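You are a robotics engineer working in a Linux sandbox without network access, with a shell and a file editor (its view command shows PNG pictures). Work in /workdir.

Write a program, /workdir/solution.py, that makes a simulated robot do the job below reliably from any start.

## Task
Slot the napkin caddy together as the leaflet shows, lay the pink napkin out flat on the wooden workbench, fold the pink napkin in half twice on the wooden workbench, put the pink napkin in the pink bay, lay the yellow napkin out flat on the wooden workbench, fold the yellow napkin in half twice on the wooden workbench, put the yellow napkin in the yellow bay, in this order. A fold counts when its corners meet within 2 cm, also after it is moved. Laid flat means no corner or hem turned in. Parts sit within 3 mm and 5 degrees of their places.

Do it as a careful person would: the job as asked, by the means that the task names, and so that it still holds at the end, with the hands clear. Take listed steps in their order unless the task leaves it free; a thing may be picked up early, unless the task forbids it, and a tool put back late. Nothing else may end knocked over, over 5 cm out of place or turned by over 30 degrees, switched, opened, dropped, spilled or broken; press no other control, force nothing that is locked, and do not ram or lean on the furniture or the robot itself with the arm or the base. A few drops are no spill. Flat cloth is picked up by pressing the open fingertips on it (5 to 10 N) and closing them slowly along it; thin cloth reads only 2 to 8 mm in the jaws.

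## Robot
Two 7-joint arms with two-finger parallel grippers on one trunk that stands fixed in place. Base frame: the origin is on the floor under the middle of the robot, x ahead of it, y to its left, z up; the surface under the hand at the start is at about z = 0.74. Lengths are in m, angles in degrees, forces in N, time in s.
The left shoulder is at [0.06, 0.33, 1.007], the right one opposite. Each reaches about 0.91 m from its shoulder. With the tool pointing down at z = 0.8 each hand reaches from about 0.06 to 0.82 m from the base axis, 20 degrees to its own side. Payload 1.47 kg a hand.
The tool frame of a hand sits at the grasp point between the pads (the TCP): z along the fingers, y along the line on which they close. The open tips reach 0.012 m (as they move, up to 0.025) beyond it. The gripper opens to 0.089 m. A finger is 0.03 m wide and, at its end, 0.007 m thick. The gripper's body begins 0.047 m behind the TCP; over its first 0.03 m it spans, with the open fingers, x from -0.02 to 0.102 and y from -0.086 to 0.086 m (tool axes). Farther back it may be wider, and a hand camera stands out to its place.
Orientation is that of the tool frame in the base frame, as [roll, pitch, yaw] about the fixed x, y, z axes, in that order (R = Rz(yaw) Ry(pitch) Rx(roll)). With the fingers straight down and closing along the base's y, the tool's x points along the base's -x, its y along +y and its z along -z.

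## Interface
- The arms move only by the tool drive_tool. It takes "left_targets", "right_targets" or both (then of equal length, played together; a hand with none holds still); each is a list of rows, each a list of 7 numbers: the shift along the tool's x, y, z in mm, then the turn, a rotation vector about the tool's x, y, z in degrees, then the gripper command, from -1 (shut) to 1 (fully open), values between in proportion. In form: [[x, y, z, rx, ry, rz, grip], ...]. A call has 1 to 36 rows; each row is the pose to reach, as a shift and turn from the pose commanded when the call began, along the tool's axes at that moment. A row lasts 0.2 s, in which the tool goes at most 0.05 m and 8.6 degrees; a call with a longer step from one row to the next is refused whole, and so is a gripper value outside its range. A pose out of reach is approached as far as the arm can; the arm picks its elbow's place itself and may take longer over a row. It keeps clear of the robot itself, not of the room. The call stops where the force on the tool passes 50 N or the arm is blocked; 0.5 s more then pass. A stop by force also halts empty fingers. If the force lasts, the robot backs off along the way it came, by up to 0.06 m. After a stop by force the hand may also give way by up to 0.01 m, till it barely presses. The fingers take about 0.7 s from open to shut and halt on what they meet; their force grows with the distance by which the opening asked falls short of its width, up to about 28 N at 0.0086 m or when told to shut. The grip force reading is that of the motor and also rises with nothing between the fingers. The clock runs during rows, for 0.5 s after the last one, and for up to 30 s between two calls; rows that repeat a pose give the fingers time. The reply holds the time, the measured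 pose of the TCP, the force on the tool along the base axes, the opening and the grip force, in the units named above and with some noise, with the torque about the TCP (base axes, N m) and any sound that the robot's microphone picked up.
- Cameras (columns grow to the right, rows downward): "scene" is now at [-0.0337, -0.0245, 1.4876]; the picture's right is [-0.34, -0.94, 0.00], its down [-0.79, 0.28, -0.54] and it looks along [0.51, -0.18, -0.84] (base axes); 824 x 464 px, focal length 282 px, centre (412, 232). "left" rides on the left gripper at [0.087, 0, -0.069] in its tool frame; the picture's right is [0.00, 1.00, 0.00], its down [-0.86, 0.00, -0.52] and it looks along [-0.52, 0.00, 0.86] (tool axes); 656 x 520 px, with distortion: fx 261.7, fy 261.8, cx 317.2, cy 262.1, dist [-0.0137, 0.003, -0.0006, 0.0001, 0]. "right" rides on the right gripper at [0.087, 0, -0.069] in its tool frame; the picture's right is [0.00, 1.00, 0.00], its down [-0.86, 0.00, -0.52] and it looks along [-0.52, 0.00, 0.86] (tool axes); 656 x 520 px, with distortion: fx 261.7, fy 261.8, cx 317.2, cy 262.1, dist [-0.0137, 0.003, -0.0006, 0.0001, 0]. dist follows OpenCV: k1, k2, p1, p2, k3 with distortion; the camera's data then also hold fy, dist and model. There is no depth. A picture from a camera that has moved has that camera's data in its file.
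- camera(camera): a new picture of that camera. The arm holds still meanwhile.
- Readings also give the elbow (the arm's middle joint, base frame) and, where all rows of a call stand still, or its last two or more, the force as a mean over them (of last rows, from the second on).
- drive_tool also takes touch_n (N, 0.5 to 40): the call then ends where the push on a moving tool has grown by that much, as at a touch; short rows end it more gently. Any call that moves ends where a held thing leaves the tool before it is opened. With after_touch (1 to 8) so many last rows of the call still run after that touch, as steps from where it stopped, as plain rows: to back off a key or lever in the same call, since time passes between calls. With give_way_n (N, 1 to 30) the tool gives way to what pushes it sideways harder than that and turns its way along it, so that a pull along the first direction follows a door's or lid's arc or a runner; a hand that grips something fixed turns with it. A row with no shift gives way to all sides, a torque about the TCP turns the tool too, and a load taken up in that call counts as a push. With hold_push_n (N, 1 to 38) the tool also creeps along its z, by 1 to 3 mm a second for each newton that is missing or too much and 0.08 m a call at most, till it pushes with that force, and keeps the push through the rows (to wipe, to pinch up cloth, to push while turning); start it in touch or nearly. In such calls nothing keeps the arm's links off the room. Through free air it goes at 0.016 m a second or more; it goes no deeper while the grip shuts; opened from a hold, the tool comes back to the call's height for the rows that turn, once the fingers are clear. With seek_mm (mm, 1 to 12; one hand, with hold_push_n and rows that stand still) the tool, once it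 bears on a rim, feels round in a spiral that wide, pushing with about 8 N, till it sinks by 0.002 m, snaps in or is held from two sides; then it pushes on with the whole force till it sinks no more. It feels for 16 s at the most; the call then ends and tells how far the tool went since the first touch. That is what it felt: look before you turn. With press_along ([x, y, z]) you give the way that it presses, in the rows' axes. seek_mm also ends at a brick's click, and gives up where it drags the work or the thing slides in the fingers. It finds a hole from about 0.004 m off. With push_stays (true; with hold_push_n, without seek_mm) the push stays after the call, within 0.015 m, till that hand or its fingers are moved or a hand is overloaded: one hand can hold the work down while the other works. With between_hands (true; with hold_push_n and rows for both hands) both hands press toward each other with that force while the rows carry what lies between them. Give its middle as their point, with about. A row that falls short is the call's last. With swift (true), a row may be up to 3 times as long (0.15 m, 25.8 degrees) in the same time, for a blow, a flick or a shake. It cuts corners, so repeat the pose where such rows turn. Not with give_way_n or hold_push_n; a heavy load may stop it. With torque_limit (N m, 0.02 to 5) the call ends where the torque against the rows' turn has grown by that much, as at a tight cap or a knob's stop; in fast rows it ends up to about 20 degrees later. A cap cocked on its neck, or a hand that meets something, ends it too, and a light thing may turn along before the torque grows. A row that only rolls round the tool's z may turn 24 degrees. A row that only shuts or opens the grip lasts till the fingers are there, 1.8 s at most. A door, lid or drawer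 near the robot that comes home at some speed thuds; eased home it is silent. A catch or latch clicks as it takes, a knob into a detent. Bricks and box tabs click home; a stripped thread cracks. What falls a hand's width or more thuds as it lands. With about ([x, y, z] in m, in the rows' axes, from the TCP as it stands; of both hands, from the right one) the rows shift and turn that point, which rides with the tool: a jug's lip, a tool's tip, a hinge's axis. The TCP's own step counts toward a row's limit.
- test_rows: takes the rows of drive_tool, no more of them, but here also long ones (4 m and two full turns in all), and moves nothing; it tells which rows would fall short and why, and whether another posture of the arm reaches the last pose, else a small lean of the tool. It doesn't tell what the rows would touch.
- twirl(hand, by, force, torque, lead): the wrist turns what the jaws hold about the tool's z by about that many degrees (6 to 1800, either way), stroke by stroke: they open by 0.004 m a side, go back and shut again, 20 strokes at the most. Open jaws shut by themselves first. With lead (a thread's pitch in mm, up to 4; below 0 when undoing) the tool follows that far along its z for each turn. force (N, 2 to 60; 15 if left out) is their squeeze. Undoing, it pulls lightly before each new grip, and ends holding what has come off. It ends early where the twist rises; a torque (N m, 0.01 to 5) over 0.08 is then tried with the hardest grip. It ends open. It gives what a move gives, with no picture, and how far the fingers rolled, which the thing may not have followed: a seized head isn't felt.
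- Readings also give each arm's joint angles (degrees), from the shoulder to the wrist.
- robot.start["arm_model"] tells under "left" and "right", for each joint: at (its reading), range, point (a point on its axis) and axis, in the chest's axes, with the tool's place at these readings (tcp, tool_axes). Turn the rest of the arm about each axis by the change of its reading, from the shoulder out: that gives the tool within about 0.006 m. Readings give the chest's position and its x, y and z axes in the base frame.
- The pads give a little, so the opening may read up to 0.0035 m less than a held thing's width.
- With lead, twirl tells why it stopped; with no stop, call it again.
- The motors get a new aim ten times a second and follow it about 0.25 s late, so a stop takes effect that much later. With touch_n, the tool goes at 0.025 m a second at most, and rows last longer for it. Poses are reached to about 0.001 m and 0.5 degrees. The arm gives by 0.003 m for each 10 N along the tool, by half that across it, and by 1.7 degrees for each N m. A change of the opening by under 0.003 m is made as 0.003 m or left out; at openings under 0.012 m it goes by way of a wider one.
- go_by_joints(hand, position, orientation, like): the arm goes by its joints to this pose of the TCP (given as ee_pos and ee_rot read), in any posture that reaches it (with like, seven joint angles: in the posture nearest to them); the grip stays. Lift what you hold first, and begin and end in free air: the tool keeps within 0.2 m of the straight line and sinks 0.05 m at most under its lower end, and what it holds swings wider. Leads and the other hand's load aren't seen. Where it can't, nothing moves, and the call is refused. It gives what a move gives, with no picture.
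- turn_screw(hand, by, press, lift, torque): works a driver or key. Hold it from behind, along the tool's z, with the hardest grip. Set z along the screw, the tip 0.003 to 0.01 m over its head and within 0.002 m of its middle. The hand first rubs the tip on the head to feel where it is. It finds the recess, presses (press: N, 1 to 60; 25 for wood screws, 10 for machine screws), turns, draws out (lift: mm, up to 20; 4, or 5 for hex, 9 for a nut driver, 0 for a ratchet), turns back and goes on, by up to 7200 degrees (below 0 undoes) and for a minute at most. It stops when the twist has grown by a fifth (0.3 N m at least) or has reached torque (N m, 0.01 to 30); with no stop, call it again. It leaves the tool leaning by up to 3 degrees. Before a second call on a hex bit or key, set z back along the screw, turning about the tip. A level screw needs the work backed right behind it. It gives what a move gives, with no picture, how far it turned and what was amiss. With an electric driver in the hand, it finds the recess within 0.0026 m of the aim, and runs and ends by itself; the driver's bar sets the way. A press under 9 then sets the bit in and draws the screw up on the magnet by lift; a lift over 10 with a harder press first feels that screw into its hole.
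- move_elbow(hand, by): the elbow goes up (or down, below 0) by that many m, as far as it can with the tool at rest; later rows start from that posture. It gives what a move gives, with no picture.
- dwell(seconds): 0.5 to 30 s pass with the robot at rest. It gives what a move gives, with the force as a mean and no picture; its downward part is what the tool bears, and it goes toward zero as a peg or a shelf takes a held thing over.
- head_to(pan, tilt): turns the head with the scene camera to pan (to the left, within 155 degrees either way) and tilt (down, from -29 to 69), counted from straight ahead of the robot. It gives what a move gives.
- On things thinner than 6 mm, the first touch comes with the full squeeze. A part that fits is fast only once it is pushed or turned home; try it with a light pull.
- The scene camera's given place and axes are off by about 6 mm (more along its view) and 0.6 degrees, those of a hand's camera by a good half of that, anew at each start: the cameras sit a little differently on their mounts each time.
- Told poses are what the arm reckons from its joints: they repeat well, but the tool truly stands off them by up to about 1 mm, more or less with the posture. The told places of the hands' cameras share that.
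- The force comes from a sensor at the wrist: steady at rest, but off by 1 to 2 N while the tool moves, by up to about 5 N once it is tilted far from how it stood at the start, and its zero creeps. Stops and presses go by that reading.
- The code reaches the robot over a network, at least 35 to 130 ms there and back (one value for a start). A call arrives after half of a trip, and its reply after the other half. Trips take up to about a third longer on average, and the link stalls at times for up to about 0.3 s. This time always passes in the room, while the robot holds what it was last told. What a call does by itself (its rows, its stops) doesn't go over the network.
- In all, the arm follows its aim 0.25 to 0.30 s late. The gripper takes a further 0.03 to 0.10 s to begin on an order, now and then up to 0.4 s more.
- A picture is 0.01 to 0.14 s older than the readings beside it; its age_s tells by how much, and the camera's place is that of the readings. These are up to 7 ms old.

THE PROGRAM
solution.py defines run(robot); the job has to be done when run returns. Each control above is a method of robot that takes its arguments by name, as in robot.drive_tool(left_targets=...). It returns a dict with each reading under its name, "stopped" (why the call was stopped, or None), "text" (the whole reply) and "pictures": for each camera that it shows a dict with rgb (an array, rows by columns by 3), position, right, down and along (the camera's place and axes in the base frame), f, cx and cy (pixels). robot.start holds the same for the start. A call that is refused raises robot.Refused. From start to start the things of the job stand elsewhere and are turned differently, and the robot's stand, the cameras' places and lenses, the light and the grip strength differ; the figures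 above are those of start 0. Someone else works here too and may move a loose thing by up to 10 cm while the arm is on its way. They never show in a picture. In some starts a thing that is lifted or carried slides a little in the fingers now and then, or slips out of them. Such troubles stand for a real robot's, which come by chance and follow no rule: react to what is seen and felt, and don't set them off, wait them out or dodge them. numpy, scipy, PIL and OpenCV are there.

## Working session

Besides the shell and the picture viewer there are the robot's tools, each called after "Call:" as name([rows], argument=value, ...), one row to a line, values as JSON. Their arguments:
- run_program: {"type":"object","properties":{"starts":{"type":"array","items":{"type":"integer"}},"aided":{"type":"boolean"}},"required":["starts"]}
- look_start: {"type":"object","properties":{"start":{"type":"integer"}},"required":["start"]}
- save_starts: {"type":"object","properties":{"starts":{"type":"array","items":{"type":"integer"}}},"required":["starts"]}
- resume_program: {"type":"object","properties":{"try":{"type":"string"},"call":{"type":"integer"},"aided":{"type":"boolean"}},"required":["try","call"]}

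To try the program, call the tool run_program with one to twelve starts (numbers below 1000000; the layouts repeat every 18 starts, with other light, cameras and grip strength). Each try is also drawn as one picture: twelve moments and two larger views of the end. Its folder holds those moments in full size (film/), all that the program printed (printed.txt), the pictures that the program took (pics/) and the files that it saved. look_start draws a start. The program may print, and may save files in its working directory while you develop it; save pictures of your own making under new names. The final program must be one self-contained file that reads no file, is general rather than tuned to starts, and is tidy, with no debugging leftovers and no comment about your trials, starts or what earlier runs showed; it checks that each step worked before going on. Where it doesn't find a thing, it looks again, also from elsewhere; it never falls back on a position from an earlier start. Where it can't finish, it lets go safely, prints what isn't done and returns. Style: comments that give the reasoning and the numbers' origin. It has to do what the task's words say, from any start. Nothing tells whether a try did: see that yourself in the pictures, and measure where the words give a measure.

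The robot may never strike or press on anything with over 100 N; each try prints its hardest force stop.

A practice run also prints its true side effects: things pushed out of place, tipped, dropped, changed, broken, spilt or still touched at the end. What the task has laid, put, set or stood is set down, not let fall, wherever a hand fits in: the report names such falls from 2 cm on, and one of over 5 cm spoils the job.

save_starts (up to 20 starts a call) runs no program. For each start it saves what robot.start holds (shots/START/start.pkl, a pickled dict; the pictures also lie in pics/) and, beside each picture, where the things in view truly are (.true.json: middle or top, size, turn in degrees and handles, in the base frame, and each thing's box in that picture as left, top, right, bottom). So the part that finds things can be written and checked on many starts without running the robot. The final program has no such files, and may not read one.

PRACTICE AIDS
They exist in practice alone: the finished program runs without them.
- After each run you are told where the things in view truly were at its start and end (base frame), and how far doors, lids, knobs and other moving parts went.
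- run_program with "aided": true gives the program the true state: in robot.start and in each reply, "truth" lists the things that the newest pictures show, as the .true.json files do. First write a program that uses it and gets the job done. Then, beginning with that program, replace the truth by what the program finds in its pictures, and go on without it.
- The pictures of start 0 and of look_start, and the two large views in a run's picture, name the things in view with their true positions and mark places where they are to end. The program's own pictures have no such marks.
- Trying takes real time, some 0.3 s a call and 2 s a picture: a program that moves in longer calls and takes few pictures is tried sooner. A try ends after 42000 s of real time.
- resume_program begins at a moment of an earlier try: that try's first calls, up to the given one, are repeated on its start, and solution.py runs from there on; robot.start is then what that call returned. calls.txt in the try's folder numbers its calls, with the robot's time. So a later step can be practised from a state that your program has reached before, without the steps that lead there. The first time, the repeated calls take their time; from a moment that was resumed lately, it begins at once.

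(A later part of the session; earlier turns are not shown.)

```bash
cd /workdir && cat dev/p7_flatten.py
```

```text
CLOTH_Z = BENCH + 0.002
PRESSED_Z = BENCH + TIP_REACH + 0.001       # the TCP while the fingertips stand on the cloth
PINCH_GAP = 0.03            # narrower jaws slip off the hem instead of buckling it
LIP = 0.0127                # a pinch leaves the hem creased this far in
HOLDS = 0.0007              # empty jaws read under 0.3 mm, one layer of cloth 1.7 mm


class Spoilt(Failed):
    """A step went wrong in a way that laying the napkin out anew can mend."""


def tip_reach(gap):
    """How far the fingertips stand out beyond the TCP, measured by touching the bench."""
    return np.interp(gap, (0, 0.02, 0.04, 0.06, FULL_GAP), (0.0247, 0.0257, 0.0242, 0.0214, 0.0122))


def tip_pose(xy, z, yaw, pitch=0.0, roll=0.0, gap=0.0):
    """The pose that brings the point between the fingertips, not the TCP, to a place."""
    q = pose(xy, z, yaw, pitch, roll, gap)
    q[:3] -= TIP_REACH * tool_axes(q)[:, 2]
    return q


def lean_toward(way, yaw, degrees):
    """The roll that points the fingers a little along a level way that runs with the closing line."""
    return degrees * np.sign(direction(yaw - 90) @ way)


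def off_caddy(worker, places, half=(0.19, 0.1)):
    return (np.abs((places - worker.caddy.xy) @ worker.caddy.axes[:2, :2]) > half).any(-1)


def workable(worker, hand, q):
    """In reach, with the fingers beside the caddy. The gripper's body, which spans 0.102 to the camera's
    side and begins 0.07 above the tips, clears the sides, but not the end boards' arches or the divider."""
    turn = turn_z(q[3])[:2, :2].T
    fingers = q[:2] + box(0, 0, 0.02, 0.03) @ turn
    body = q[:2] + np.mgrid[-0.115:0.04:0.015, -0.06:0.07:0.015].reshape(2, -1).T @ turn
    clear = off_caddy(worker, fingers).all() and all(off_caddy(worker, body, half).all() for half in ((0.18, 0.065), (0.015, 0.1)))
    return reachable(hand, q, -0.005) and (q[2] > 0.87 or clear)


class Space:
    """A stretch of bare bench: the x of the bench's near edge and of the stretch's far end,
    the y of its middle and of the bench's left edge."""

    def __init__(self, near, end, y, left):
        self.near, self.end, self.y, self.left = near, end, y, left
        # A hem that is let go ends up to 0.035 beyond the jaws.
        self.release = min(near + NAPKIN - 0.015, end - 0.04)
        self.middle = np.array([self.release + 0.035 - NAPKIN / 2, y])

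    def on_bench(self, place, margin):
        return place[0] > self.near + margin and place[1] < self.left - margin


def abreast(middle, z, width, yaws, turn=0.0):
    """Both hands side by side, the left one on the left; turned as a pair by an angle."""
    return {h: pose(middle + side * width / 2 * direction(90 + turn), z, yaws[h] + turn, 0, 0, 0) for h, side in zip(HANDS, (1, -1))}


CAMERAS_OUTWARD = {"left": 270.0, "right": -270.0}


def survey(worker):
    """Finds the bench's edges and the deepest stretch in front of the trays that both hands can work on."""
    for shift in (0, 0.1, -0.1):
        find_caddy(worker)
        xy = np.array([0.4, worker.caddy.xy[1] + 0.36])
        top = TopView(worker.look("left", xy + [0, shift], 0.5, 180), xy + [0, shift], np.array([0.3, 0.48]), BENCH, 0.002)
        near, left = bench_edge(top, np.array([-1, 0])), bench_edge(top, np.array([0, 1]))
        log('EDGES', near, left)
        if near is None or left is None:
            continue
        near, left = near[0][0], left[0][1]
        xs, ys = top.grid[..., 0], top.grid[..., 1]
        floors = ndimage.binary_opening(colour_masks(top.rgb, top.wood)["grey"] & top.seen, iterations=3)
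        floors &= (xs > near + 0.02) & (ys < left - 0.02)
        blocked = ndimage.binary_dilation(floors, iterations=11) | ~off_caddy(worker, top.grid)    # rims and what they hide
        options = []
        for y in np.arange(xy[1] - 0.04, left - NAPKIN / 2 - 0.02, 0.01):
            space = Space(near, xs[blocked & (np.abs(ys - y) < NAPKIN / 2 + 0.015)].min(initial=near + 0.3), y, left)
            stages = [abreast(np.array([x, y]), z, 0.22, CAMERAS_OUTWARD)
                      for x, z in ((near - 0.03, 0.93), (near + 0.035, PRESSED_Z), (near + NAPKIN, PRESSED_Z))]
            if space.end > near + NAPKIN - 0.005 and all(workable(worker, h, stage[h]) for stage in stages for h in HANDS):
                options.append((space.end - 0.05 * abs(y - xy[1]), len(options), space))
        if options:
            log('SPACE', vars(max(options)[2]))
            return max(options)[2]
    raise Failed("no room was found on the bench to spread a napkin")


def napkin_in(worker, view, colour, space, centre, half, cell=0.001, least=0.005):
    def allowed(places):        # the bays have the napkins' colours, and so has the leaflet, which stands 0.56 back
        return off_caddy(worker, places) & (places[..., 0] < space.near + 0.55)
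    return napkin_outline(view, colour, centre, half, CLOTH_Z, allowed, cell, least)


def napkin_places(worker, colour, space):
    """Where a napkin may be: where it was left, else as the head sees it, else as the hands see it from high up."""
    if colour in worker.last_seen:
        yield worker.last_seen[colour]
    worker.park(*HANDS)
    lookouts = (("left", (0.4, space.left - 0.2)), ("left", (0.65, space.left - 0.2)), ("right", (0.45, -0.25)))
    for view in itertools.chain([worker.view("scene")], (worker.look(h, xy, 0.5, wound(h, xy, 180)) for h, xy in lookouts)):
        outline = napkin_in(worker, view, colour, space, BENCH_MIDDLE, BENCH_HALF + [0.05, 0.1], 0.003)
        if outline is not None:
            yield outline.middle


def see_napkin(worker, colour, space, height=0.4):
    """A napkin's whole outline, from straight above."""
    for xy in napkin_places(worker, colour, space):
        for extra in (0, 0.04, 0.1):
            hand = "left" if xy[1] > -0.25 else "right"
            outline = napkin_in(worker, worker.look(hand, xy, height + extra, wound(hand, xy, 180)), colour, space, xy, 0.3)
            if outline is None:
                break
            xy = worker.last_seen[colour] = outline.middle
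            if outline.whole:
                state(colour, 'seen area %.3f' % (outline.area / NAPKIN ** 2))
                return outline
    raise Failed("the " + colour + " napkin was not found on the bench")


def slide(worker, hand, start, to, by=0.0):
    """Presses on the cloth and takes it along, also turning: it slips on the bench long before it does under the tips."""
    worker.park(other(hand))
    worker.travel({hand: pose(start, 0.81, *start[3:])})
    worker.go(hand, pose(z=BENCH + 0.005 + tip_reach(start[6])), step=0.02)
    worker.go(hand, pose(), pose(), pose(), pose(to, yaw=start[3] + by), hold_push_n=4, step=0.03, turn=6)
    worker.go(hand, pose(z=0.86))


def drag(worker, space, outline, way, by):
    """Slides a crumpled napkin by a shift, with the shut fingertips on its farthest part along a way."""
    inner = outline.top.grid[ndimage.binary_erosion(outline.mask, iterations=14)]
    for place in inner[np.argsort(-inner @ way)][::200]:
        goal = np.clip(place + by, [space.near + 0.03, -np.inf], [np.inf, space.left - 0.03])
        for hand in sorted(HANDS, key=lambda h: np.linalg.norm(SHOULDER[h] - place)):
            start = pose(place, PRESSED_Z, wound(hand, place, 180, 180), 0, 0, 0)
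            if space.on_bench(place, 0.02) and workable(worker, hand, start) and workable(worker, hand, pose(goal, *start[2:])):
                log('DRAG', hand, place, by)
                slide(worker, hand, start, goal)
                return outline.middle + goal - place
    raise Failed("no hand reaches a napkin")


def clear_space(worker, colour, later, space):
    """Parts two napkins that touch, since a pinch would take both, and slides the one whose turn is
    still to come behind the stretch where the other will be spread."""
    for _ in range(6):
        behind = see_napkin(worker, later, space)
        front = behind.points[:, 0].min()
        if behind.touches(napkin_in(worker, behind.top.view, colour, space, behind.middle, 0.3, least=0.001)):
            outline = see_napkin(worker, colour, space)
            way = unit(unit(outline.middle - behind.middle) + 3 * (space.middle - outline.middle))
            worker.last_seen[colour] = drag(worker, space, outline, way, 0.07 * way)
        elif front < space.release + 0.04:
            worker.last_seen[later] = drag(worker, space, behind, np.array([-1, 0]), np.array([space.release + 0.075 - front, 0]))
        else:
            return


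def see_alone(worker, colour, later, space):
    """A napkin's outline, with the other one out of its way."""
    outline = see_napkin(worker, colour, space)
    behind = later and napkin_in(worker, outline.top.view, later, space, outline.middle, 0.3, least=0.001)
    if behind and (behind.touches(outline, 0.006) or behind.points[:, 0].min() < space.release + 0.03):
        clear_space(worker, colour, later, space)
        return see_napkin(worker, colour, space)
    return outline


def pinch(worker, spots, span=PINCH_GAP):
    """Each hand takes a loop of cloth at its {hand: (place on the edge, outward normal, yaw)}. The outer
    finger starts beside the cloth and sweeps in while the inner one stays, so that nothing is dragged.
    The hand leans so that the outer tip is the lower one; level, it may skim over the hem. The jaws
    close in small steps, since the push is not kept up while they move."""
    empty = sorted(spots, key=lambda h: h in worker.parked)
    for wide, lean, push in ((span, 2, 10), (span + 0.012, 0, 12)):
        starts = {}
        for h in empty:
            place, out, yaw = spots[h]
            starts[h] = tip_pose(place - (wide / 2 - 0.002) * out, 0.775, yaw, 0, lean_toward(-out, yaw, lean), wide)
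        worker.travel(starts)
        worker.move({h: [pose(z=BENCH + 0.003 + tip_reach(wide))] for h in empty}, step=0.02)
        gaps = [wide, wide, *np.linspace(wide, 0.013, 6)[1:], 0, 0]
        worker.move({h: [pose(starts[h][:2] - (wide - g) / 2 * spots[h][1], gap=g) for g in gaps] for h in empty}, hold_push_n=push)
        worker.move({h: [pose(z=0.785, roll=0), pose()] for h in empty})
        log('PINCH', lean, [worker.opening(h) for h in spots])
        empty = [h for h in empty if worker.opening(h) < HOLDS]
        if not empty:
            return True
    return False


def holding(worker, hands):
    return all(worker.opening(h) > HOLDS for h in hands)


def let_go(worker, hands):
    worker.still({h: [0.045] for h in hands})
    worker.move({h: [pose(z=max(worker.aim[h][2], 0.88))] for h in hands})


def corner_score(corner, leg=None):
    """1 for a right angle whose legs run as hems do, at 45 degrees to the dots; less for other bends."""
    sharp = np.clip((135 - corner["angle"]) / 35, 0, 1)
    hems = np.exp(-(np.array(corner["skew"]) / 16) ** 2)
    return sharp * (0.2 + 0.4 * (hems.mean() if leg is None else hems[leg]) + 0.4 * hems.prod() * (corner["angle"] > 65))


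def lay_by_corner(worker, colour, space, outline, chance):
    """Hangs the napkin by its likeliest corner, so that it falls open, and draws it out along the bench."""
    options = []
    for corner, hand, flip in itertools.product(outline.corners(), HANDS, (90, -90)):
        yaw = wound(hand, corner["tip"], heading(corner["out"]) + flip)
        turn = wrap(-90 - heading(corner["out"]))
        end = pose(space.middle + [0.01, -0.13], 0.785, yaw + turn, 0, 0, 0)
        begin = pose(end[:2] + [0, 0.4], 1.12, yaw + turn, 0, 0, 0)     # the diagonal is 0.36 long
        poses = pose(corner["tip"], PRESSED_Z, yaw, 0, 0, 0), begin, end
        if space.on_bench(corner["tip"], 0.008) and all(workable(worker, hand, q) for q in poses):
            score = corner_score(corner) + 4 * np.linalg.norm(corner["tip"] - outline.middle) - abs(turn) / 500
            options.append((score + chance.normal(0, 0.1), len(options), hand, corner, yaw, begin, end))
    if not options:
        way = space.middle - outline.middle
        worker.last_seen[colour] = drag(worker, space, outline, way, way + 0.03 * chance.normal(size=2).clip(-1, 1))
        return
    _, _, hand, corner, yaw, begin, end = max(options)
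    log('ONE', hand, corner['tip'], corner['angle'], corner['skew'], yaw, end[3] - yaw)
    worker.park(other(hand))
    if pinch(worker, {hand: (corner["tip"], corner["out"], yaw)}, 0.036):
        def on_way(share, z):
            return pose(begin[:2] + share * (end[:2] - begin[:2]), z)
        worker.go(hand, pose(outline.middle, 0.97), pose(z=1.12), begin, step=0.045)
        worker.go(hand, on_way(0.3, 1.06), on_way(0.55, 0.96), on_way(0.8, 0.85), end, step=0.04)
        worker.last_seen[colour] = space.middle
    let_go(worker, [hand])


def spot_beside(outline, corner, way):
    """The first place along the edge from a corner where the inner finger would stand on the cloth."""
    for along in range(16, 70, 3):
        place, normal = outline.hem(corner["index"] + way * along, 11)
        finger = place - (PINCH_GAP + 0.001) * normal + np.linspace(-0.012, 0.012, 7)[:, None] * [-normal[1], normal[0]]
        if outline.top.sample(outline.mask, finger).mean() > 0.7:
            break
    return place, normal


def hands_apart(poses):
    """True if neither the grippers with their cameras nor a gripper and the other arm come too close."""
    share = np.linspace(0, 1, 12)[:, None]
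    body = {h: q[:2] - 0.087 * share * direction(q[3]) for h, q in poses.items()}
    arm = {h: SHOULDER[h] + share * (q[:2] - SHOULDER[h]) for h, q in poses.items()}
    return all(cKDTree(body[h]).query(body[other(h)])[0].min() > 0.1 and cKDTree(arm[h]).query(poses[other(h)][:2])[0] > 0.125
               for h in HANDS)


class Pair:
    """A way for both hands to take two places of the outline and to bring them abreast."""

    def __init__(self, ends, flips):
        self.turn, self.width = wrap(heading(ends[0][0] - ends[1][0]) - 90), np.linalg.norm(ends[0][0] - ends[1][0])
        self.spots = {h: (*end, wound(h, end[0], heading(end[1]) + flip)) for h, end, flip in zip(HANDS, ends, flips)}
        self.yaws = {h: spot[2] - self.turn - wrap(spot[2] - self.turn - 90, 180) for h, spot in self.spots.items()}
        self.turns_over = (ends[0][1] + ends[1][1]) @ direction(self.turn) < 0
        cameras_inward = (wrap(self.yaws["left"]) > 0) + (wrap(self.yaws["right"]) < 0)
        self.cost = abs(self.turn) / 400 + 0.1 * cameras_inward

    def possible(self, worker, space):
        stages = [{h: pose(place, PRESSED_Z, yaw, 0, 0, 0) for h, (place, _, yaw) in self.spots.items()},
                  abreast(np.array([space.near - 0.03, space.y]), 0.93, self.width, self.yaws),
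                  abreast(np.array([space.release, space.y]), 0.79, self.width, self.yaws)]
        return abs(self.turn) < 125 and all(hands_apart(s) and all(workable(worker, h, s[h]) for h in HANDS) for s in stages)


def best_pair(worker, outline, space, chance):
    """Two bends of the outline that are most like the ends of one hem: their score (2.6 at best) and the Pair.
    Pinches leave ridges. Only the last lay should turn the napkin over, which makes all of them
    hollows; these later point into the folds instead of holding the corners apart."""
    options = []
    for a, b in itertools.permutations(outline.corners(), 2):
        length = np.linalg.norm(a["tip"] - b["tip"])
        way_round = 0.001 * ((b["index"] - a["index"]) % len(outline.points))
        ends = spot_beside(outline, a, 1), spot_beside(outline, b, -1)
        if not 0.15 < length < 0.32 or way_round > 1.3 * length or not all(space.on_bench(p + 0.006 * n, 0.003) for p, n in ends):
            continue
        score = corner_score(a, 1) + corner_score(b, 0) + 0.6 * np.exp(-((length - 0.245) / 0.02) ** 2) - (way_round / length - 1)
        for order, flips in itertools.product((ends, ends[::-1]), itertools.product((90, -90), repeat=2)):
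            pair = Pair(order, flips)
            if pair.possible(worker, space):
                liking = pair.turns_over * (0.6 if score > 2.1 else -0.1)
                options.append((score + liking - pair.cost + chance.normal(0, 0.05), len(options), score, pair))
    return max(options)[2:] if options else (0, None)


def lay_by_pair(worker, colour, space, outline, pair):
    """Hangs the napkin between both hands in front of the bench and draws it in over the edge, which
    sweeps the lower hem out. Lowered onto the bench instead, that hem would roll under.
    Returns whether both hands kept their hold."""
    def follow(stages, **options):
        worker.move({h: [stage[h] for stage in stages] for h in HANDS}, **options)

    log('TWO', 'FLIP' if pair.turns_over else 'STRAIGHT', pair.spots, pair.yaws, pair.turn)
    if pinch(worker, pair.spots):
        left, right = (worker.aim[h][:2] for h in HANDS)
        width, yaws, turn = np.linalg.norm(left - right) - 0.004, pair.yaws, pair.turn
        over = np.array([space.near + 0.1, space.y])
        follow([abreast(((left + right) / 2 + outline.middle) / 2, 0.88, width, yaws, turn)]
               + [abreast(outline.middle + t * (over - outline.middle), 1.05, width, yaws, turn * (1 - t))
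                  for t in np.linspace(0, 1, int(abs(turn) / 15) + 2)], step=0.045)
        # Taut at 2 N, then 5 mm of slack.
        follow([abreast(over, 1.05, max(width, 0.26), yaws)], step=0.004, touch_n=2)
        width = worker.at("left")[1] - worker.at("right")[1] - 0.005
        log('WIDTH', width, [worker.opening(h) for h in HANDS])
        front = space.near - 0.03 if holding(worker, HANDS) else space.near + 0.03
        path = ((front, 1.05), (front, 1.05), (front, 0.93), (space.near + 0.03, 0.86), (space.near + 0.12, 0.80), (space.release, 0.79))
        follow([abreast(np.array([x, space.y]), z, width, yaws) for x, z in path], step=0.03)
        worker.last_seen[colour] = space.middle
    held = holding(worker, HANDS)
    let_go(worker, HANDS)
    return held


def iron(worker, place, out):
    """Strokes the hem at a place outward: one fingertip holds the cloth 44 mm inside it, and the other,
    which bears less, pushes over what stands up."""
    inner = place - 0.044 * out
    for hand in HANDS:
        yaws = sorted((wound(hand, inner, heading(out) + side) for side in (90, -90)), key=lambda y: abs(y - worker.aim[hand][3]))
        for yaw in yaws:
            start = tip_pose(inner, 0.775, yaw, 0, lean_toward(out, yaw, 1.5))
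            stroke = [pose(start[:2] + gap / 2 * out, BENCH + 0.003 + tip_reach(gap), *start[3:6], gap)
                      for gap in (0, 0, 0, *np.linspace(0.013, 0.06, 6))]
            if workable(worker, hand, stroke[0]) and workable(worker, hand, stroke[-1]):
                worker.park(other(hand))
                worker.travel({hand: start})
                worker.go(hand, stroke[0], step=0.02)
                worker.go(hand, *stroke[1:], hold_push_n=4)
                worker.go(hand, pose(z=TRAVEL_Z))
                log('IRON', hand, place, out)
                return


def strokes(square, again):
    """Where to iron, as (place on the cloth, way outward): the ends of the far hem, which the jaws have
    just creased, and the near corners, which they creased before. If that was not enough, all corners
    and the hems across which the napkin is still short."""
    ahead, left = square.ahead, square.left
    corners = [(square.middle, unit(way * ahead + side * left)) for way in (-1, 1) for side in (1, -1)]
    if not again:
        return corners[:2] + [(square.middle + 0.105 * side * left, ahead) for side in (-1, 1)]
    short = [axes for axes, size in zip(((ahead, left), (left, ahead)), square.size) if size < NAPKIN - 0.007 or square.dent > 0.007]
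    return corners + [(square.middle + aside * way * along, way * out) for out, along in short for way in (-1, 1) for aside in (-0.09, 0, 0.09)]


def smooth_out(worker, colour, space, outline):
    """Irons a napkin that lies open. Returns its Rectangle if it then is a full square, else None."""
    square = Rectangle(outline, 0)
    for again in (False, True):
        if not square.fits(NAPKIN, 0.03, 0.01, 0.03):
            break
        # The fingers need 0.033 beyond the far hem's crease, and both hands work best square to the robot.
        crowded = square.middle[0] + square.size[0] / 2 - again * LIP + 0.033 - space.end
        if crowded > 0.004 or abs(square.yaw) > 8:
            start = pose(square.middle, 0, wound("left", square.middle, square.yaw, 180), 0, 0, FULL_GAP)
            slide(worker, "left", start, square.middle - [max(crowded, 0), 0], -square.yaw)
            outline = see_napkin(worker, colour, space)
            square = Rectangle(outline, 0)
        for start, out in strokes(square, again):
            iron(worker, outline.leaves(start, out), out)
        outline = see_napkin(worker, colour, space)
        square = Rectangle(outline, 0)
        # A hem or corner that is turned in takes a whole lip's width, 12 mm, off the outline.
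        if square.fits(NAPKIN, 0.008, 0.006, 0.008):
            return square
    return None


def lay_flat(worker, colour, later, space, chance):
    """Lays the napkin out again and again, each time by the best corners that show, till it is a full
    square. Returns its Rectangle; the far hem is then left with a low lip that points outward."""
    by_corner = turned_over = False
    for _ in range(16):
        outline = see_alone(worker, colour, later, space)
        if turned_over and Rectangle(outline, 0).fits(NAPKIN, 0.03, 0.01, 0.03):
            square = smooth_out(worker, colour, space, outline)
            if square:
                return square
            outline = see_alone(worker, colour, later, space)
        score, pair = best_pair(worker, outline, space, chance)
        log('PAIR', score)
        by_corner = pair is None or score < (0.3 if by_corner else 2.0 if outline.area < 0.42 * NAPKIN ** 2 else 0.9)
        if by_corner:
            lay_by_corner(worker, colour, space, outline, chance)
        turned_over = not by_corner and lay_by_pair(worker, colour, space, outline, pair) and pair.turns_over
    raise Failed("the " + colour + " napkin could not be laid flat")
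```

```bash
cd /workdir && cat dev/p8_fold.py dev/p9_run.py dev/dbg.py dev/exp12.py dev/bf.sh
```

```text
HALF = NAPKIN / 2
# The way of a hem that is folded over: angle about the fold, share of the full radius, share of the hand's
# turn. It keeps inside the circle, since a taut flap would drag the lower half along.
ARC = ((10, 1, 0.05), (30, 0.97, 0.15), (55, 0.93, 0.3), (90, 0.85, 0.55), (120, 0.85, 0.8), (145, 0.9, 1), (160, 0.93, 1))
FACE_TILT = 70              # fingers this far from upright take an overhang by its faces
EDGE_GAP = 0.004            # between the lower fingertip and the bench's edge


def fold_path(axis, radius, out, yaw, rolls, short, drop):
    """Takes fingertips from one side of a fold's axis to the other, to end short of and above the mirror place."""
    path = [tip_pose(axis + radius * k * np.cos(np.radians(angle)) * out, CLOTH_Z + radius * k * np.sin(np.radians(angle)),
                     yaw, 0, rolls[0] + share * (rolls[1] - rolls[0])) for angle, k, share in ARC]
    return path + [tip_pose(axis - (radius - short) * out, CLOTH_Z + drop, yaw, 0, rolls[1])]


def first_fold(worker, colour, space, square):
    """Folds the far half toward the robot. The jaws close on the hem's lip from both sides without touching
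    the bench, and carrying it over bends the lip back straight. Where the hem lies too flat for that,
    it is pinched up, and the crease is ironed afterwards. Returns the strip's Rectangle."""
    ahead, crease = square.ahead, HALF - LIP
    axes = abreast(square.middle + 0.001 * ahead, 0.80, NAPKIN - 0.04, CAMERAS_OUTWARD, square.yaw)
    worker.travel({h: pose(q[:2] + (crease + 0.003) * ahead, *q[2:6], PINCH_GAP) for h, q in axes.items()})
    worker.move({h: [pose(z=BENCH + 0.0025 + tip_reach(PINCH_GAP))] * 2 for h in HANDS}, step=0.02)
    worker.move({h: [pose(q[:2] + crease * ahead, gap=0)] for h, q in axes.items()})
    log('LIP', [worker.opening(h) for h in HANDS])
    lipless = {h: (q[:2] + (square.size[0] / 2 - 0.001) * ahead, ahead, q[3]) for h, q in axes.items() if not holding(worker, [h])}
    if not lipless or pinch(worker, lipless):
        worker.move({h: fold_path(q[:2], (worker.aim[h][:2] - q[:2]) @ ahead, ahead, q[3], (0, 0), 0.002, 0.01)
                     for h, q in axes.items()}, step=0.02)
        worker.last_seen[colour] = square.middle - HALF / 2 * ahead
    folded = holding(worker, HANDS)
    let_go(worker, HANDS)
    for h in lipless if folded else ():
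        iron(worker, axes[h][:2] - (HALF - 0.012) * ahead, -ahead)
    strip = Rectangle(see_napkin(worker, colour, space, 0.3), square.yaw)
    if not strip.fits([HALF, NAPKIN], 0.012, 0.01, 0.012):
        raise Spoilt("the first fold of the " + colour + " napkin is uneven")
    return strip


def overhang(worker, colour, space, folded, turn, over):
    """Turns a folded napkin and slides it till it stands out over the bench's left edge. Returns the place
    just off that edge which is on the napkin's middle line, the edge's outward normal, and the Rectangle."""
    size = folded.size[::-1] if turn else folded.size
    point, out = np.array([0, space.left]), np.array([0, 1.0])
    x = max(space.near + 0.11, 0.33)            # the arm folds no closer
    for attempt in range(5):
        by = heading(out) - 90 + turn - folded.yaw
        goal = crossing(point + (over - size[1] / 2) * out, direction(heading(out) - 90), np.array([x, 0]), np.array([0, 1]))
        if attempt and abs(by) < 2 and abs((goal - folded.middle) @ out) < 0.003:
            return folded.middle + (EDGE_GAP - (folded.middle - point) @ out) * out, out, folded
        # The tips stand along a strip; on a square they end up along the edge, well inside it.
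        yaw = wound("left", goal, folded.yaw + by / 2 + 90 * (size[1] < 0.2 and not turn), 180) - by / 2
        slide(worker, "left", pose(folded.middle, 0, yaw, 0, 0, FULL_GAP), goal, by)
        worker.last_seen[colour], turn = goal, 0
        outline = see_napkin(worker, colour, space, 0.3)
        folded = Rectangle(outline, heading(out) - 90)
        if not folded.fits(size, 0.01, 0.01, 0.014):
            break
        point, out = bench_edge(outline.top, np.array([0, 1])) or (point, out)
        space.left = point[1]
        log('EDGE', point, out, 'over', (folded.middle - point) @ out + size[1] / 2)
    raise Spoilt("the folded " + colour + " napkin could not be slid to the bench's edge")


def face_grip(worker, place, out):
    """The left hand takes all layers of an overhang: the lower finger comes in 30 mm low, rises till it
    bears the cloth, and stays there while the upper one shuts. Returns the yaw, or None if it holds nothing."""
    yaw = wound("left", place, heading(out) + 90)
    across = np.array([*(-np.cos(np.radians(FACE_TILT)) * out), np.sin(np.radians(FACE_TILT))])

    def lower_tip(back, below, gap):
        middle = np.array([*(place + back * out), BENCH + 0.001 - below]) + gap / 2 * across
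        return tip_pose(middle, middle[2], yaw, 0, -FACE_TILT, gap)

    outside = lower_tip(0.05, 0.03, 0.06)
    worker.park("right")
    worker.travel({"left": pose(outside, 0.9, *outside[3:])})
    worker.go("left", outside, lower_tip(0.02, 0.03, 0.06), step=0.03)
    if not worker.go("left", lower_tip(0, 0.03, 0.06), lower_tip(0, 0, 0.06), step=0.005, touch_n=8):
        worker.go("left", *(lower_tip(0, 0, gap) for gap in (0.045, 0.03, 0.014, 0, 0)))
        log('FACE', worker.opening('left'))
        if holding(worker, ["left"]):
            return yaw
        worker.go("left", *(lower_tip(0, 0, gap) for gap in (0.014, 0.03)))
    worker.shift("left", [*(0.05 * out), 0], step=0.02)
    worker.go("left", pose(z=0.9))
    return None


def take_overhang(worker, colour, space, folded, turn, over, aside):
    """Slides a folded napkin over the edge and grips it there, so far beside its middle toward the robot.
    Returns the gripped place, the edge's outward normal, the hand's yaw and the napkin's Rectangle."""
    for attempt in range(3):
        place, out, folded = overhang(worker, colour, space, folded, turn, over + 0.002 * attempt)
        place = place + 0.002 * attempt * out - aside * folded.ahead
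        yaw = face_grip(worker, place, out)
        if yaw is not None:
            return place, out, yaw, folded
        folded, turn = Rectangle(see_napkin(worker, colour, space, 0.3), folded.yaw), 0
    raise Spoilt("the " + colour + " napkin could not be gripped at the bench's edge")


def second_fold(worker, colour, space, strip):
    """Folds the strip's left half onto its right half. A pinch from above would miss the lower layer,
    so the end is taken by its faces at the bench's edge. Returns the square's Rectangle."""
    place, out, yaw, strip = take_overhang(worker, colour, space, strip, 0, 0.022, 0)
    end_roll = 40
    *arc, end = fold_path(strip.middle, (place - strip.middle) @ out, out, yaw, (-FACE_TILT, end_roll), 0.003, 0.014)
    worker.go("left", *arc, step=0.02, turn=6)
    worker.go("left", end, step=0.01)
    # The lower finger keeps its height while the jaws open, then slips out from under the hem.
    rise = np.sin(np.radians(end_roll)) / 2
    worker.go("left", *(pose(end[:2] - back * out, end[2] + gap * rise + up, gap=gap)
                        for gap, back, up in ((0.014, 0, 0), (0.03, 0, 0), (0.03, 0.02, 0.005), (0.03, 0.04, 0.085))), step=0.01)
    worker.last_seen[colour] = strip.middle - HALF / 2 * out
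    square = Rectangle(see_napkin(worker, colour, space, 0.3), strip.yaw)
    if not square.fits(HALF, 0.012, 0.011, 0.012):
        raise Spoilt("the second fold of the " + colour + " napkin is uneven")
    return square


def hand_over(worker, depth):
    """Passes the napkin from the left hand to the right one, which alone reaches the bays. It hangs as a
    diamond with its corners on top; each hand comes in square to one of the two upper sides."""
    corner = np.array([0.42, max(0.05, worker.caddy.xy[1] + 0.25), 1.0])
    down_left, down_right = unit([0, 1, -1]), unit([0, -1, -1])

    def hold(hand, left, right, gap):
        tips = corner + left * down_left + right * down_right
        return tip_pose(tips, tips[2], CAMERAS_OUTWARD[hand], -45, 0, gap)

    worker.go("left", hold("left", 0.02, depth, 0), step=0.03)
    for reach in (0.018, 0.028):
        if not holding(worker, ["left"]):
            return False
        worker.travel({"right": hold("right", -0.05, 0.058, 0.07)})
        worker.go("right", hold("right", reach, 0.058, 0.07), step=0.02)
        peek(worker, 'right')
        worker.still({"right": [0, 0]})
        log('OVER', [worker.opening(h) for h in HANDS])
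        if holding(worker, ["right"]):
            worker.still({"left": [0.04]})
            worker.shift("left", -0.06 * down_right)
            worker.go("right", tip_pose(corner[:2] + [0, -0.11], 0.98, CAMERAS_OUTWARD["right"]), step=0.025)
            worker.park("left")
            return holding(worker, ["right"])
        worker.still({"right": [0.07]})
    return False


def bay_paths(caddy, colour):
    """Both ways of drawing a hanging napkin in over one side of a bay, as (wrist's strain, poses). The camera
    stays off the divider, and the fingers point back at the napkin, as they did when they took it."""
    away = caddy.axes[:2, 0] * (1 if colour == "yellow" else -1)
    middle = caddy.xy + (BAY_X - 0.006) * away          # the napkin is held 6 mm beside its middle
    for side, winding in itertools.product((90, -90), (0, -360)):
        yaw = heading(-away) + winding
        ahead = direction(yaw + side)
        path = [tip_pose(middle + along * ahead, z, yaw, 0, lean_toward(-ahead, yaw, tilt)) for along, z, tilt in (
            (-0.16, 0.98, 0), (-0.16, 0.9, 0), (-0.12, 0.86, 0), (-0.07, 0.82, 8), (-0.01, 0.79, 16), (0.038, 0.762, 16))]
        if all(reach_left("right", q) > 0.005 and room_left("right", q) > 0.005 for q in path):
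            yield max(150, *(abs(q[3] - wrist_middle("right", q)) for q in path)) + (ahead[1] > 0), path


def put_in_bay(worker, colour, space, square):
    """Takes the folded napkin by all four layers close to its corners, so that they stay together, and lays it in its bay."""
    def best_path():
        return min(bay_paths(worker.caddy, colour), key=lambda option: option[0], default=(0, None))[1]

    over = 0.019
    place, out, yaw, square = take_overhang(worker, colour, space, square, -90, over, HALF / 2 - 0.02)
    worker.go("left", *(tip_pose(place - back * out, z, yaw, 0, roll) for back, z, roll in (
        (0.01, 0.752, -50), (0.025, 0.752, 0), (0.05, 0.81, 0), (0.08, 0.88, 0))), step=0.022)
    if hand_over(worker, over - EDGE_GAP) and best_path():
        first = best_path()[0]
        worker.go("right", tip_pose((worker.caddy.xy + first[:2]) / 2, 0.99, first[3]), pose(), pose(), step=0.025)
        worker.caddy = base_in(worker.view("right"), worker.caddy) or worker.caddy
        path = best_path()
        log('BAY', worker.caddy.origin, worker.caddy.yaw, path and path[-1])
        if path and holding(worker, ["right"]):
            worker.go("right", *path, step=0.025)
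            peek(worker, 'right')
            worker.go("right", pose(gap=0.014), pose(gap=0.028), pose(z=0.88), step=0.02)
            worker.last_seen.pop(colour)
            return
    set_down(worker, space)
    raise Spoilt("the " + colour + " napkin was lost on its way to the bay")


def set_down(worker, space):
    """Whatever cloth a hand still holds is laid on the bare bench."""
    for hand in HANDS:
        if worker.gap[hand] == 0 and holding(worker, [hand]):
            worker.park(other(hand))
            yaw = CAMERAS_OUTWARD[hand]
            worker.go(hand, pose(z=1.0), pose(space.middle - [0.04, 0], 1.0, yaw, 0, 0), pose(space.middle + [0.04, 0], 0.785), step=0.03)
            let_go(worker, [hand])


def stow_napkin(worker, colour, later, done):
    """One napkin's three steps. After a step that went wrong it is laid out anew."""
    chance = np.random.default_rng(0)           # breaks ties, so that a grip that failed is not repeated for ever
    space = survey(worker)
    if later:
        clear_space(worker, colour, later, space)
    for _ in range(5):
        try:
            square = lay_flat(worker, colour, later, space, chance)
            state(colour, 'FLAT')
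            strip = first_fold(worker, colour, space, square)
            state(colour, 'FOLD1')
            square = second_fold(worker, colour, space, strip)
            state(colour, 'FOLD2')
            put_in_bay(worker, colour, space, square)
            look_into_bay(worker, colour)
            state(colour, 'INBAY')
            return
        except Spoilt as trouble:
            log('SPOILT', trouble)
            reason = trouble
    raise Failed(reason)


def look_into_bay(worker, colour):
    xy = worker.caddy.out([BAY_X if colour == "yellow" else -BAY_X, 0, 0])[:2]
    worker.look("right", xy, 0.3, wound("right", xy, worker.caddy.yaw + 90, 180))


def run(robot):
    robot = Spy(robot)
    worker = Worker(robot)
    try:
        calibrate_cameras(worker)
        if ASSEMBLE:
            assemble(worker)
        for colour, later in ORDER:
            DBG['colour'] = colour
            stow_napkin(worker, colour, later, None)
    except Failed as trouble:
        log('FAILED', trouble)
        print("Not done:", trouble)
    DBG['limit'] = 1e9
    worker.park(*HANDS)

# ---- development only ----
import pickle, time, json
np.set_printoptions(precision=4, suppress=True, linewidth=200)
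_LOG = open('log.txt', 'a')
_T0 = time.time()
DBG = {'n': 0, 'truth': None, 'sim': 0, 'calls': 0, 'all': {}}
def log(*a):
    print('[%5.0f %6.1f c%d]' % (time.time() - _T0, DBG['sim'], DBG['calls']), *a, file=_LOG); _LOG.flush()
def TR(name):
    return (TRS(name) or [None])[0]
def TRS(name):
    return DBG['all'].get(name, [])
def _note(tr):
    DBG['truth'] = tr
    for n in {t['name'] for t in tr or []}: DBG['all'][n] = [t for t in tr if t['name'] == n]
class Spy:
    def __init__(s, r):
        s._r = r; s.start = r.start; s.Refused = r.Refused; _note(r.start.get('truth')); s.last = r.start
    def __getattr__(s, name):
        f = getattr(s._r, name)
        def g(**kw):
            if name == 'camera' and DBG['sim'] > DBG.get('limit', 1e9): raise Failed('dev time limit')
            out = f(**kw); DBG['calls'] += 1
            if 'truth' in out: _note(out['truth'])
            if 'time_s' in out: DBG['sim'] = out['time_s']; s.last = out
            if name == 'camera':
                DBG['n'] += 1
                p = dict(out['pictures'][kw['camera']]); rgb = p.pop('rgb')
                nm = 'v%03d' % DBG['n']
                cv2.imwrite(nm + '.png', rgb[:, :, ::-1])
                pickle.dump({'cam': p, 'name': kw['camera'], 'truth': out.get('truth'), 'state': {k: v for k, v in s.last.items() if k not in ('pictures', 'truth', 'text')}}, open(nm + '.pkl', 'wb'))
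                log('   pic', nm, kw['camera'])
            elif name in ('drive_tool', 'go_by_joints'):
                hs = [h for h in HANDS if h + '_targets' in kw or kw.get('hand') == h]
                log('  ', {k: v for k, v in kw.items() if 'targets' not in k} or '', *['%s%s%s F%s o%.4f j7=%.0f' % (h[0], out[h + '_ee_pos'], out[h + '_ee_rot'], out.get(h + '_mean force', out[h + '_contact_force']), out[h + '_opening'], out[h + '_joint angles'][6]) for h in hs], out['stopped'] or '', *[l for l in out['text'].split('\n') if ':' not in l or 'sound' in l or 'short' in l])
            return out
        return g
def state(colour, tag=''):
    T = TR(colour + ' napkin'); fresh = any(t['name'] == colour + ' napkin' for t in DBG['truth'] or [])
    if T:
        c = np.array(T['own_corners']); d = [int(1000 * np.linalg.norm(c[i] - c[j])) for i, j in ((0, 1), (1, 2), (2, 3), (3, 0), (0, 2), (1, 3))]
        log('STATE', tag, 'open', T['lies_open'], 'top', T['top_z'], 'd', d, c.tolist(), '' if fresh else 'STALE')
def peek(worker, cam):
    worker.view(cam); state(DBG['colour'], 'peek')
ASSEMBLE=True; ORDER=[('pink','yellow'),('yellow',None)]; DBG['limit']=2200
#!/bin/sh
# bf.sh exp.py : dev build of everything
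cd /workdir; dev/build.sh p1_core.py p2_camera.py p3_hands.py p4_shapes.py p5_assembly.py p6_outline.py p7_flatten.py p8_fold.py p9_run.py dbg.py "$@"
```

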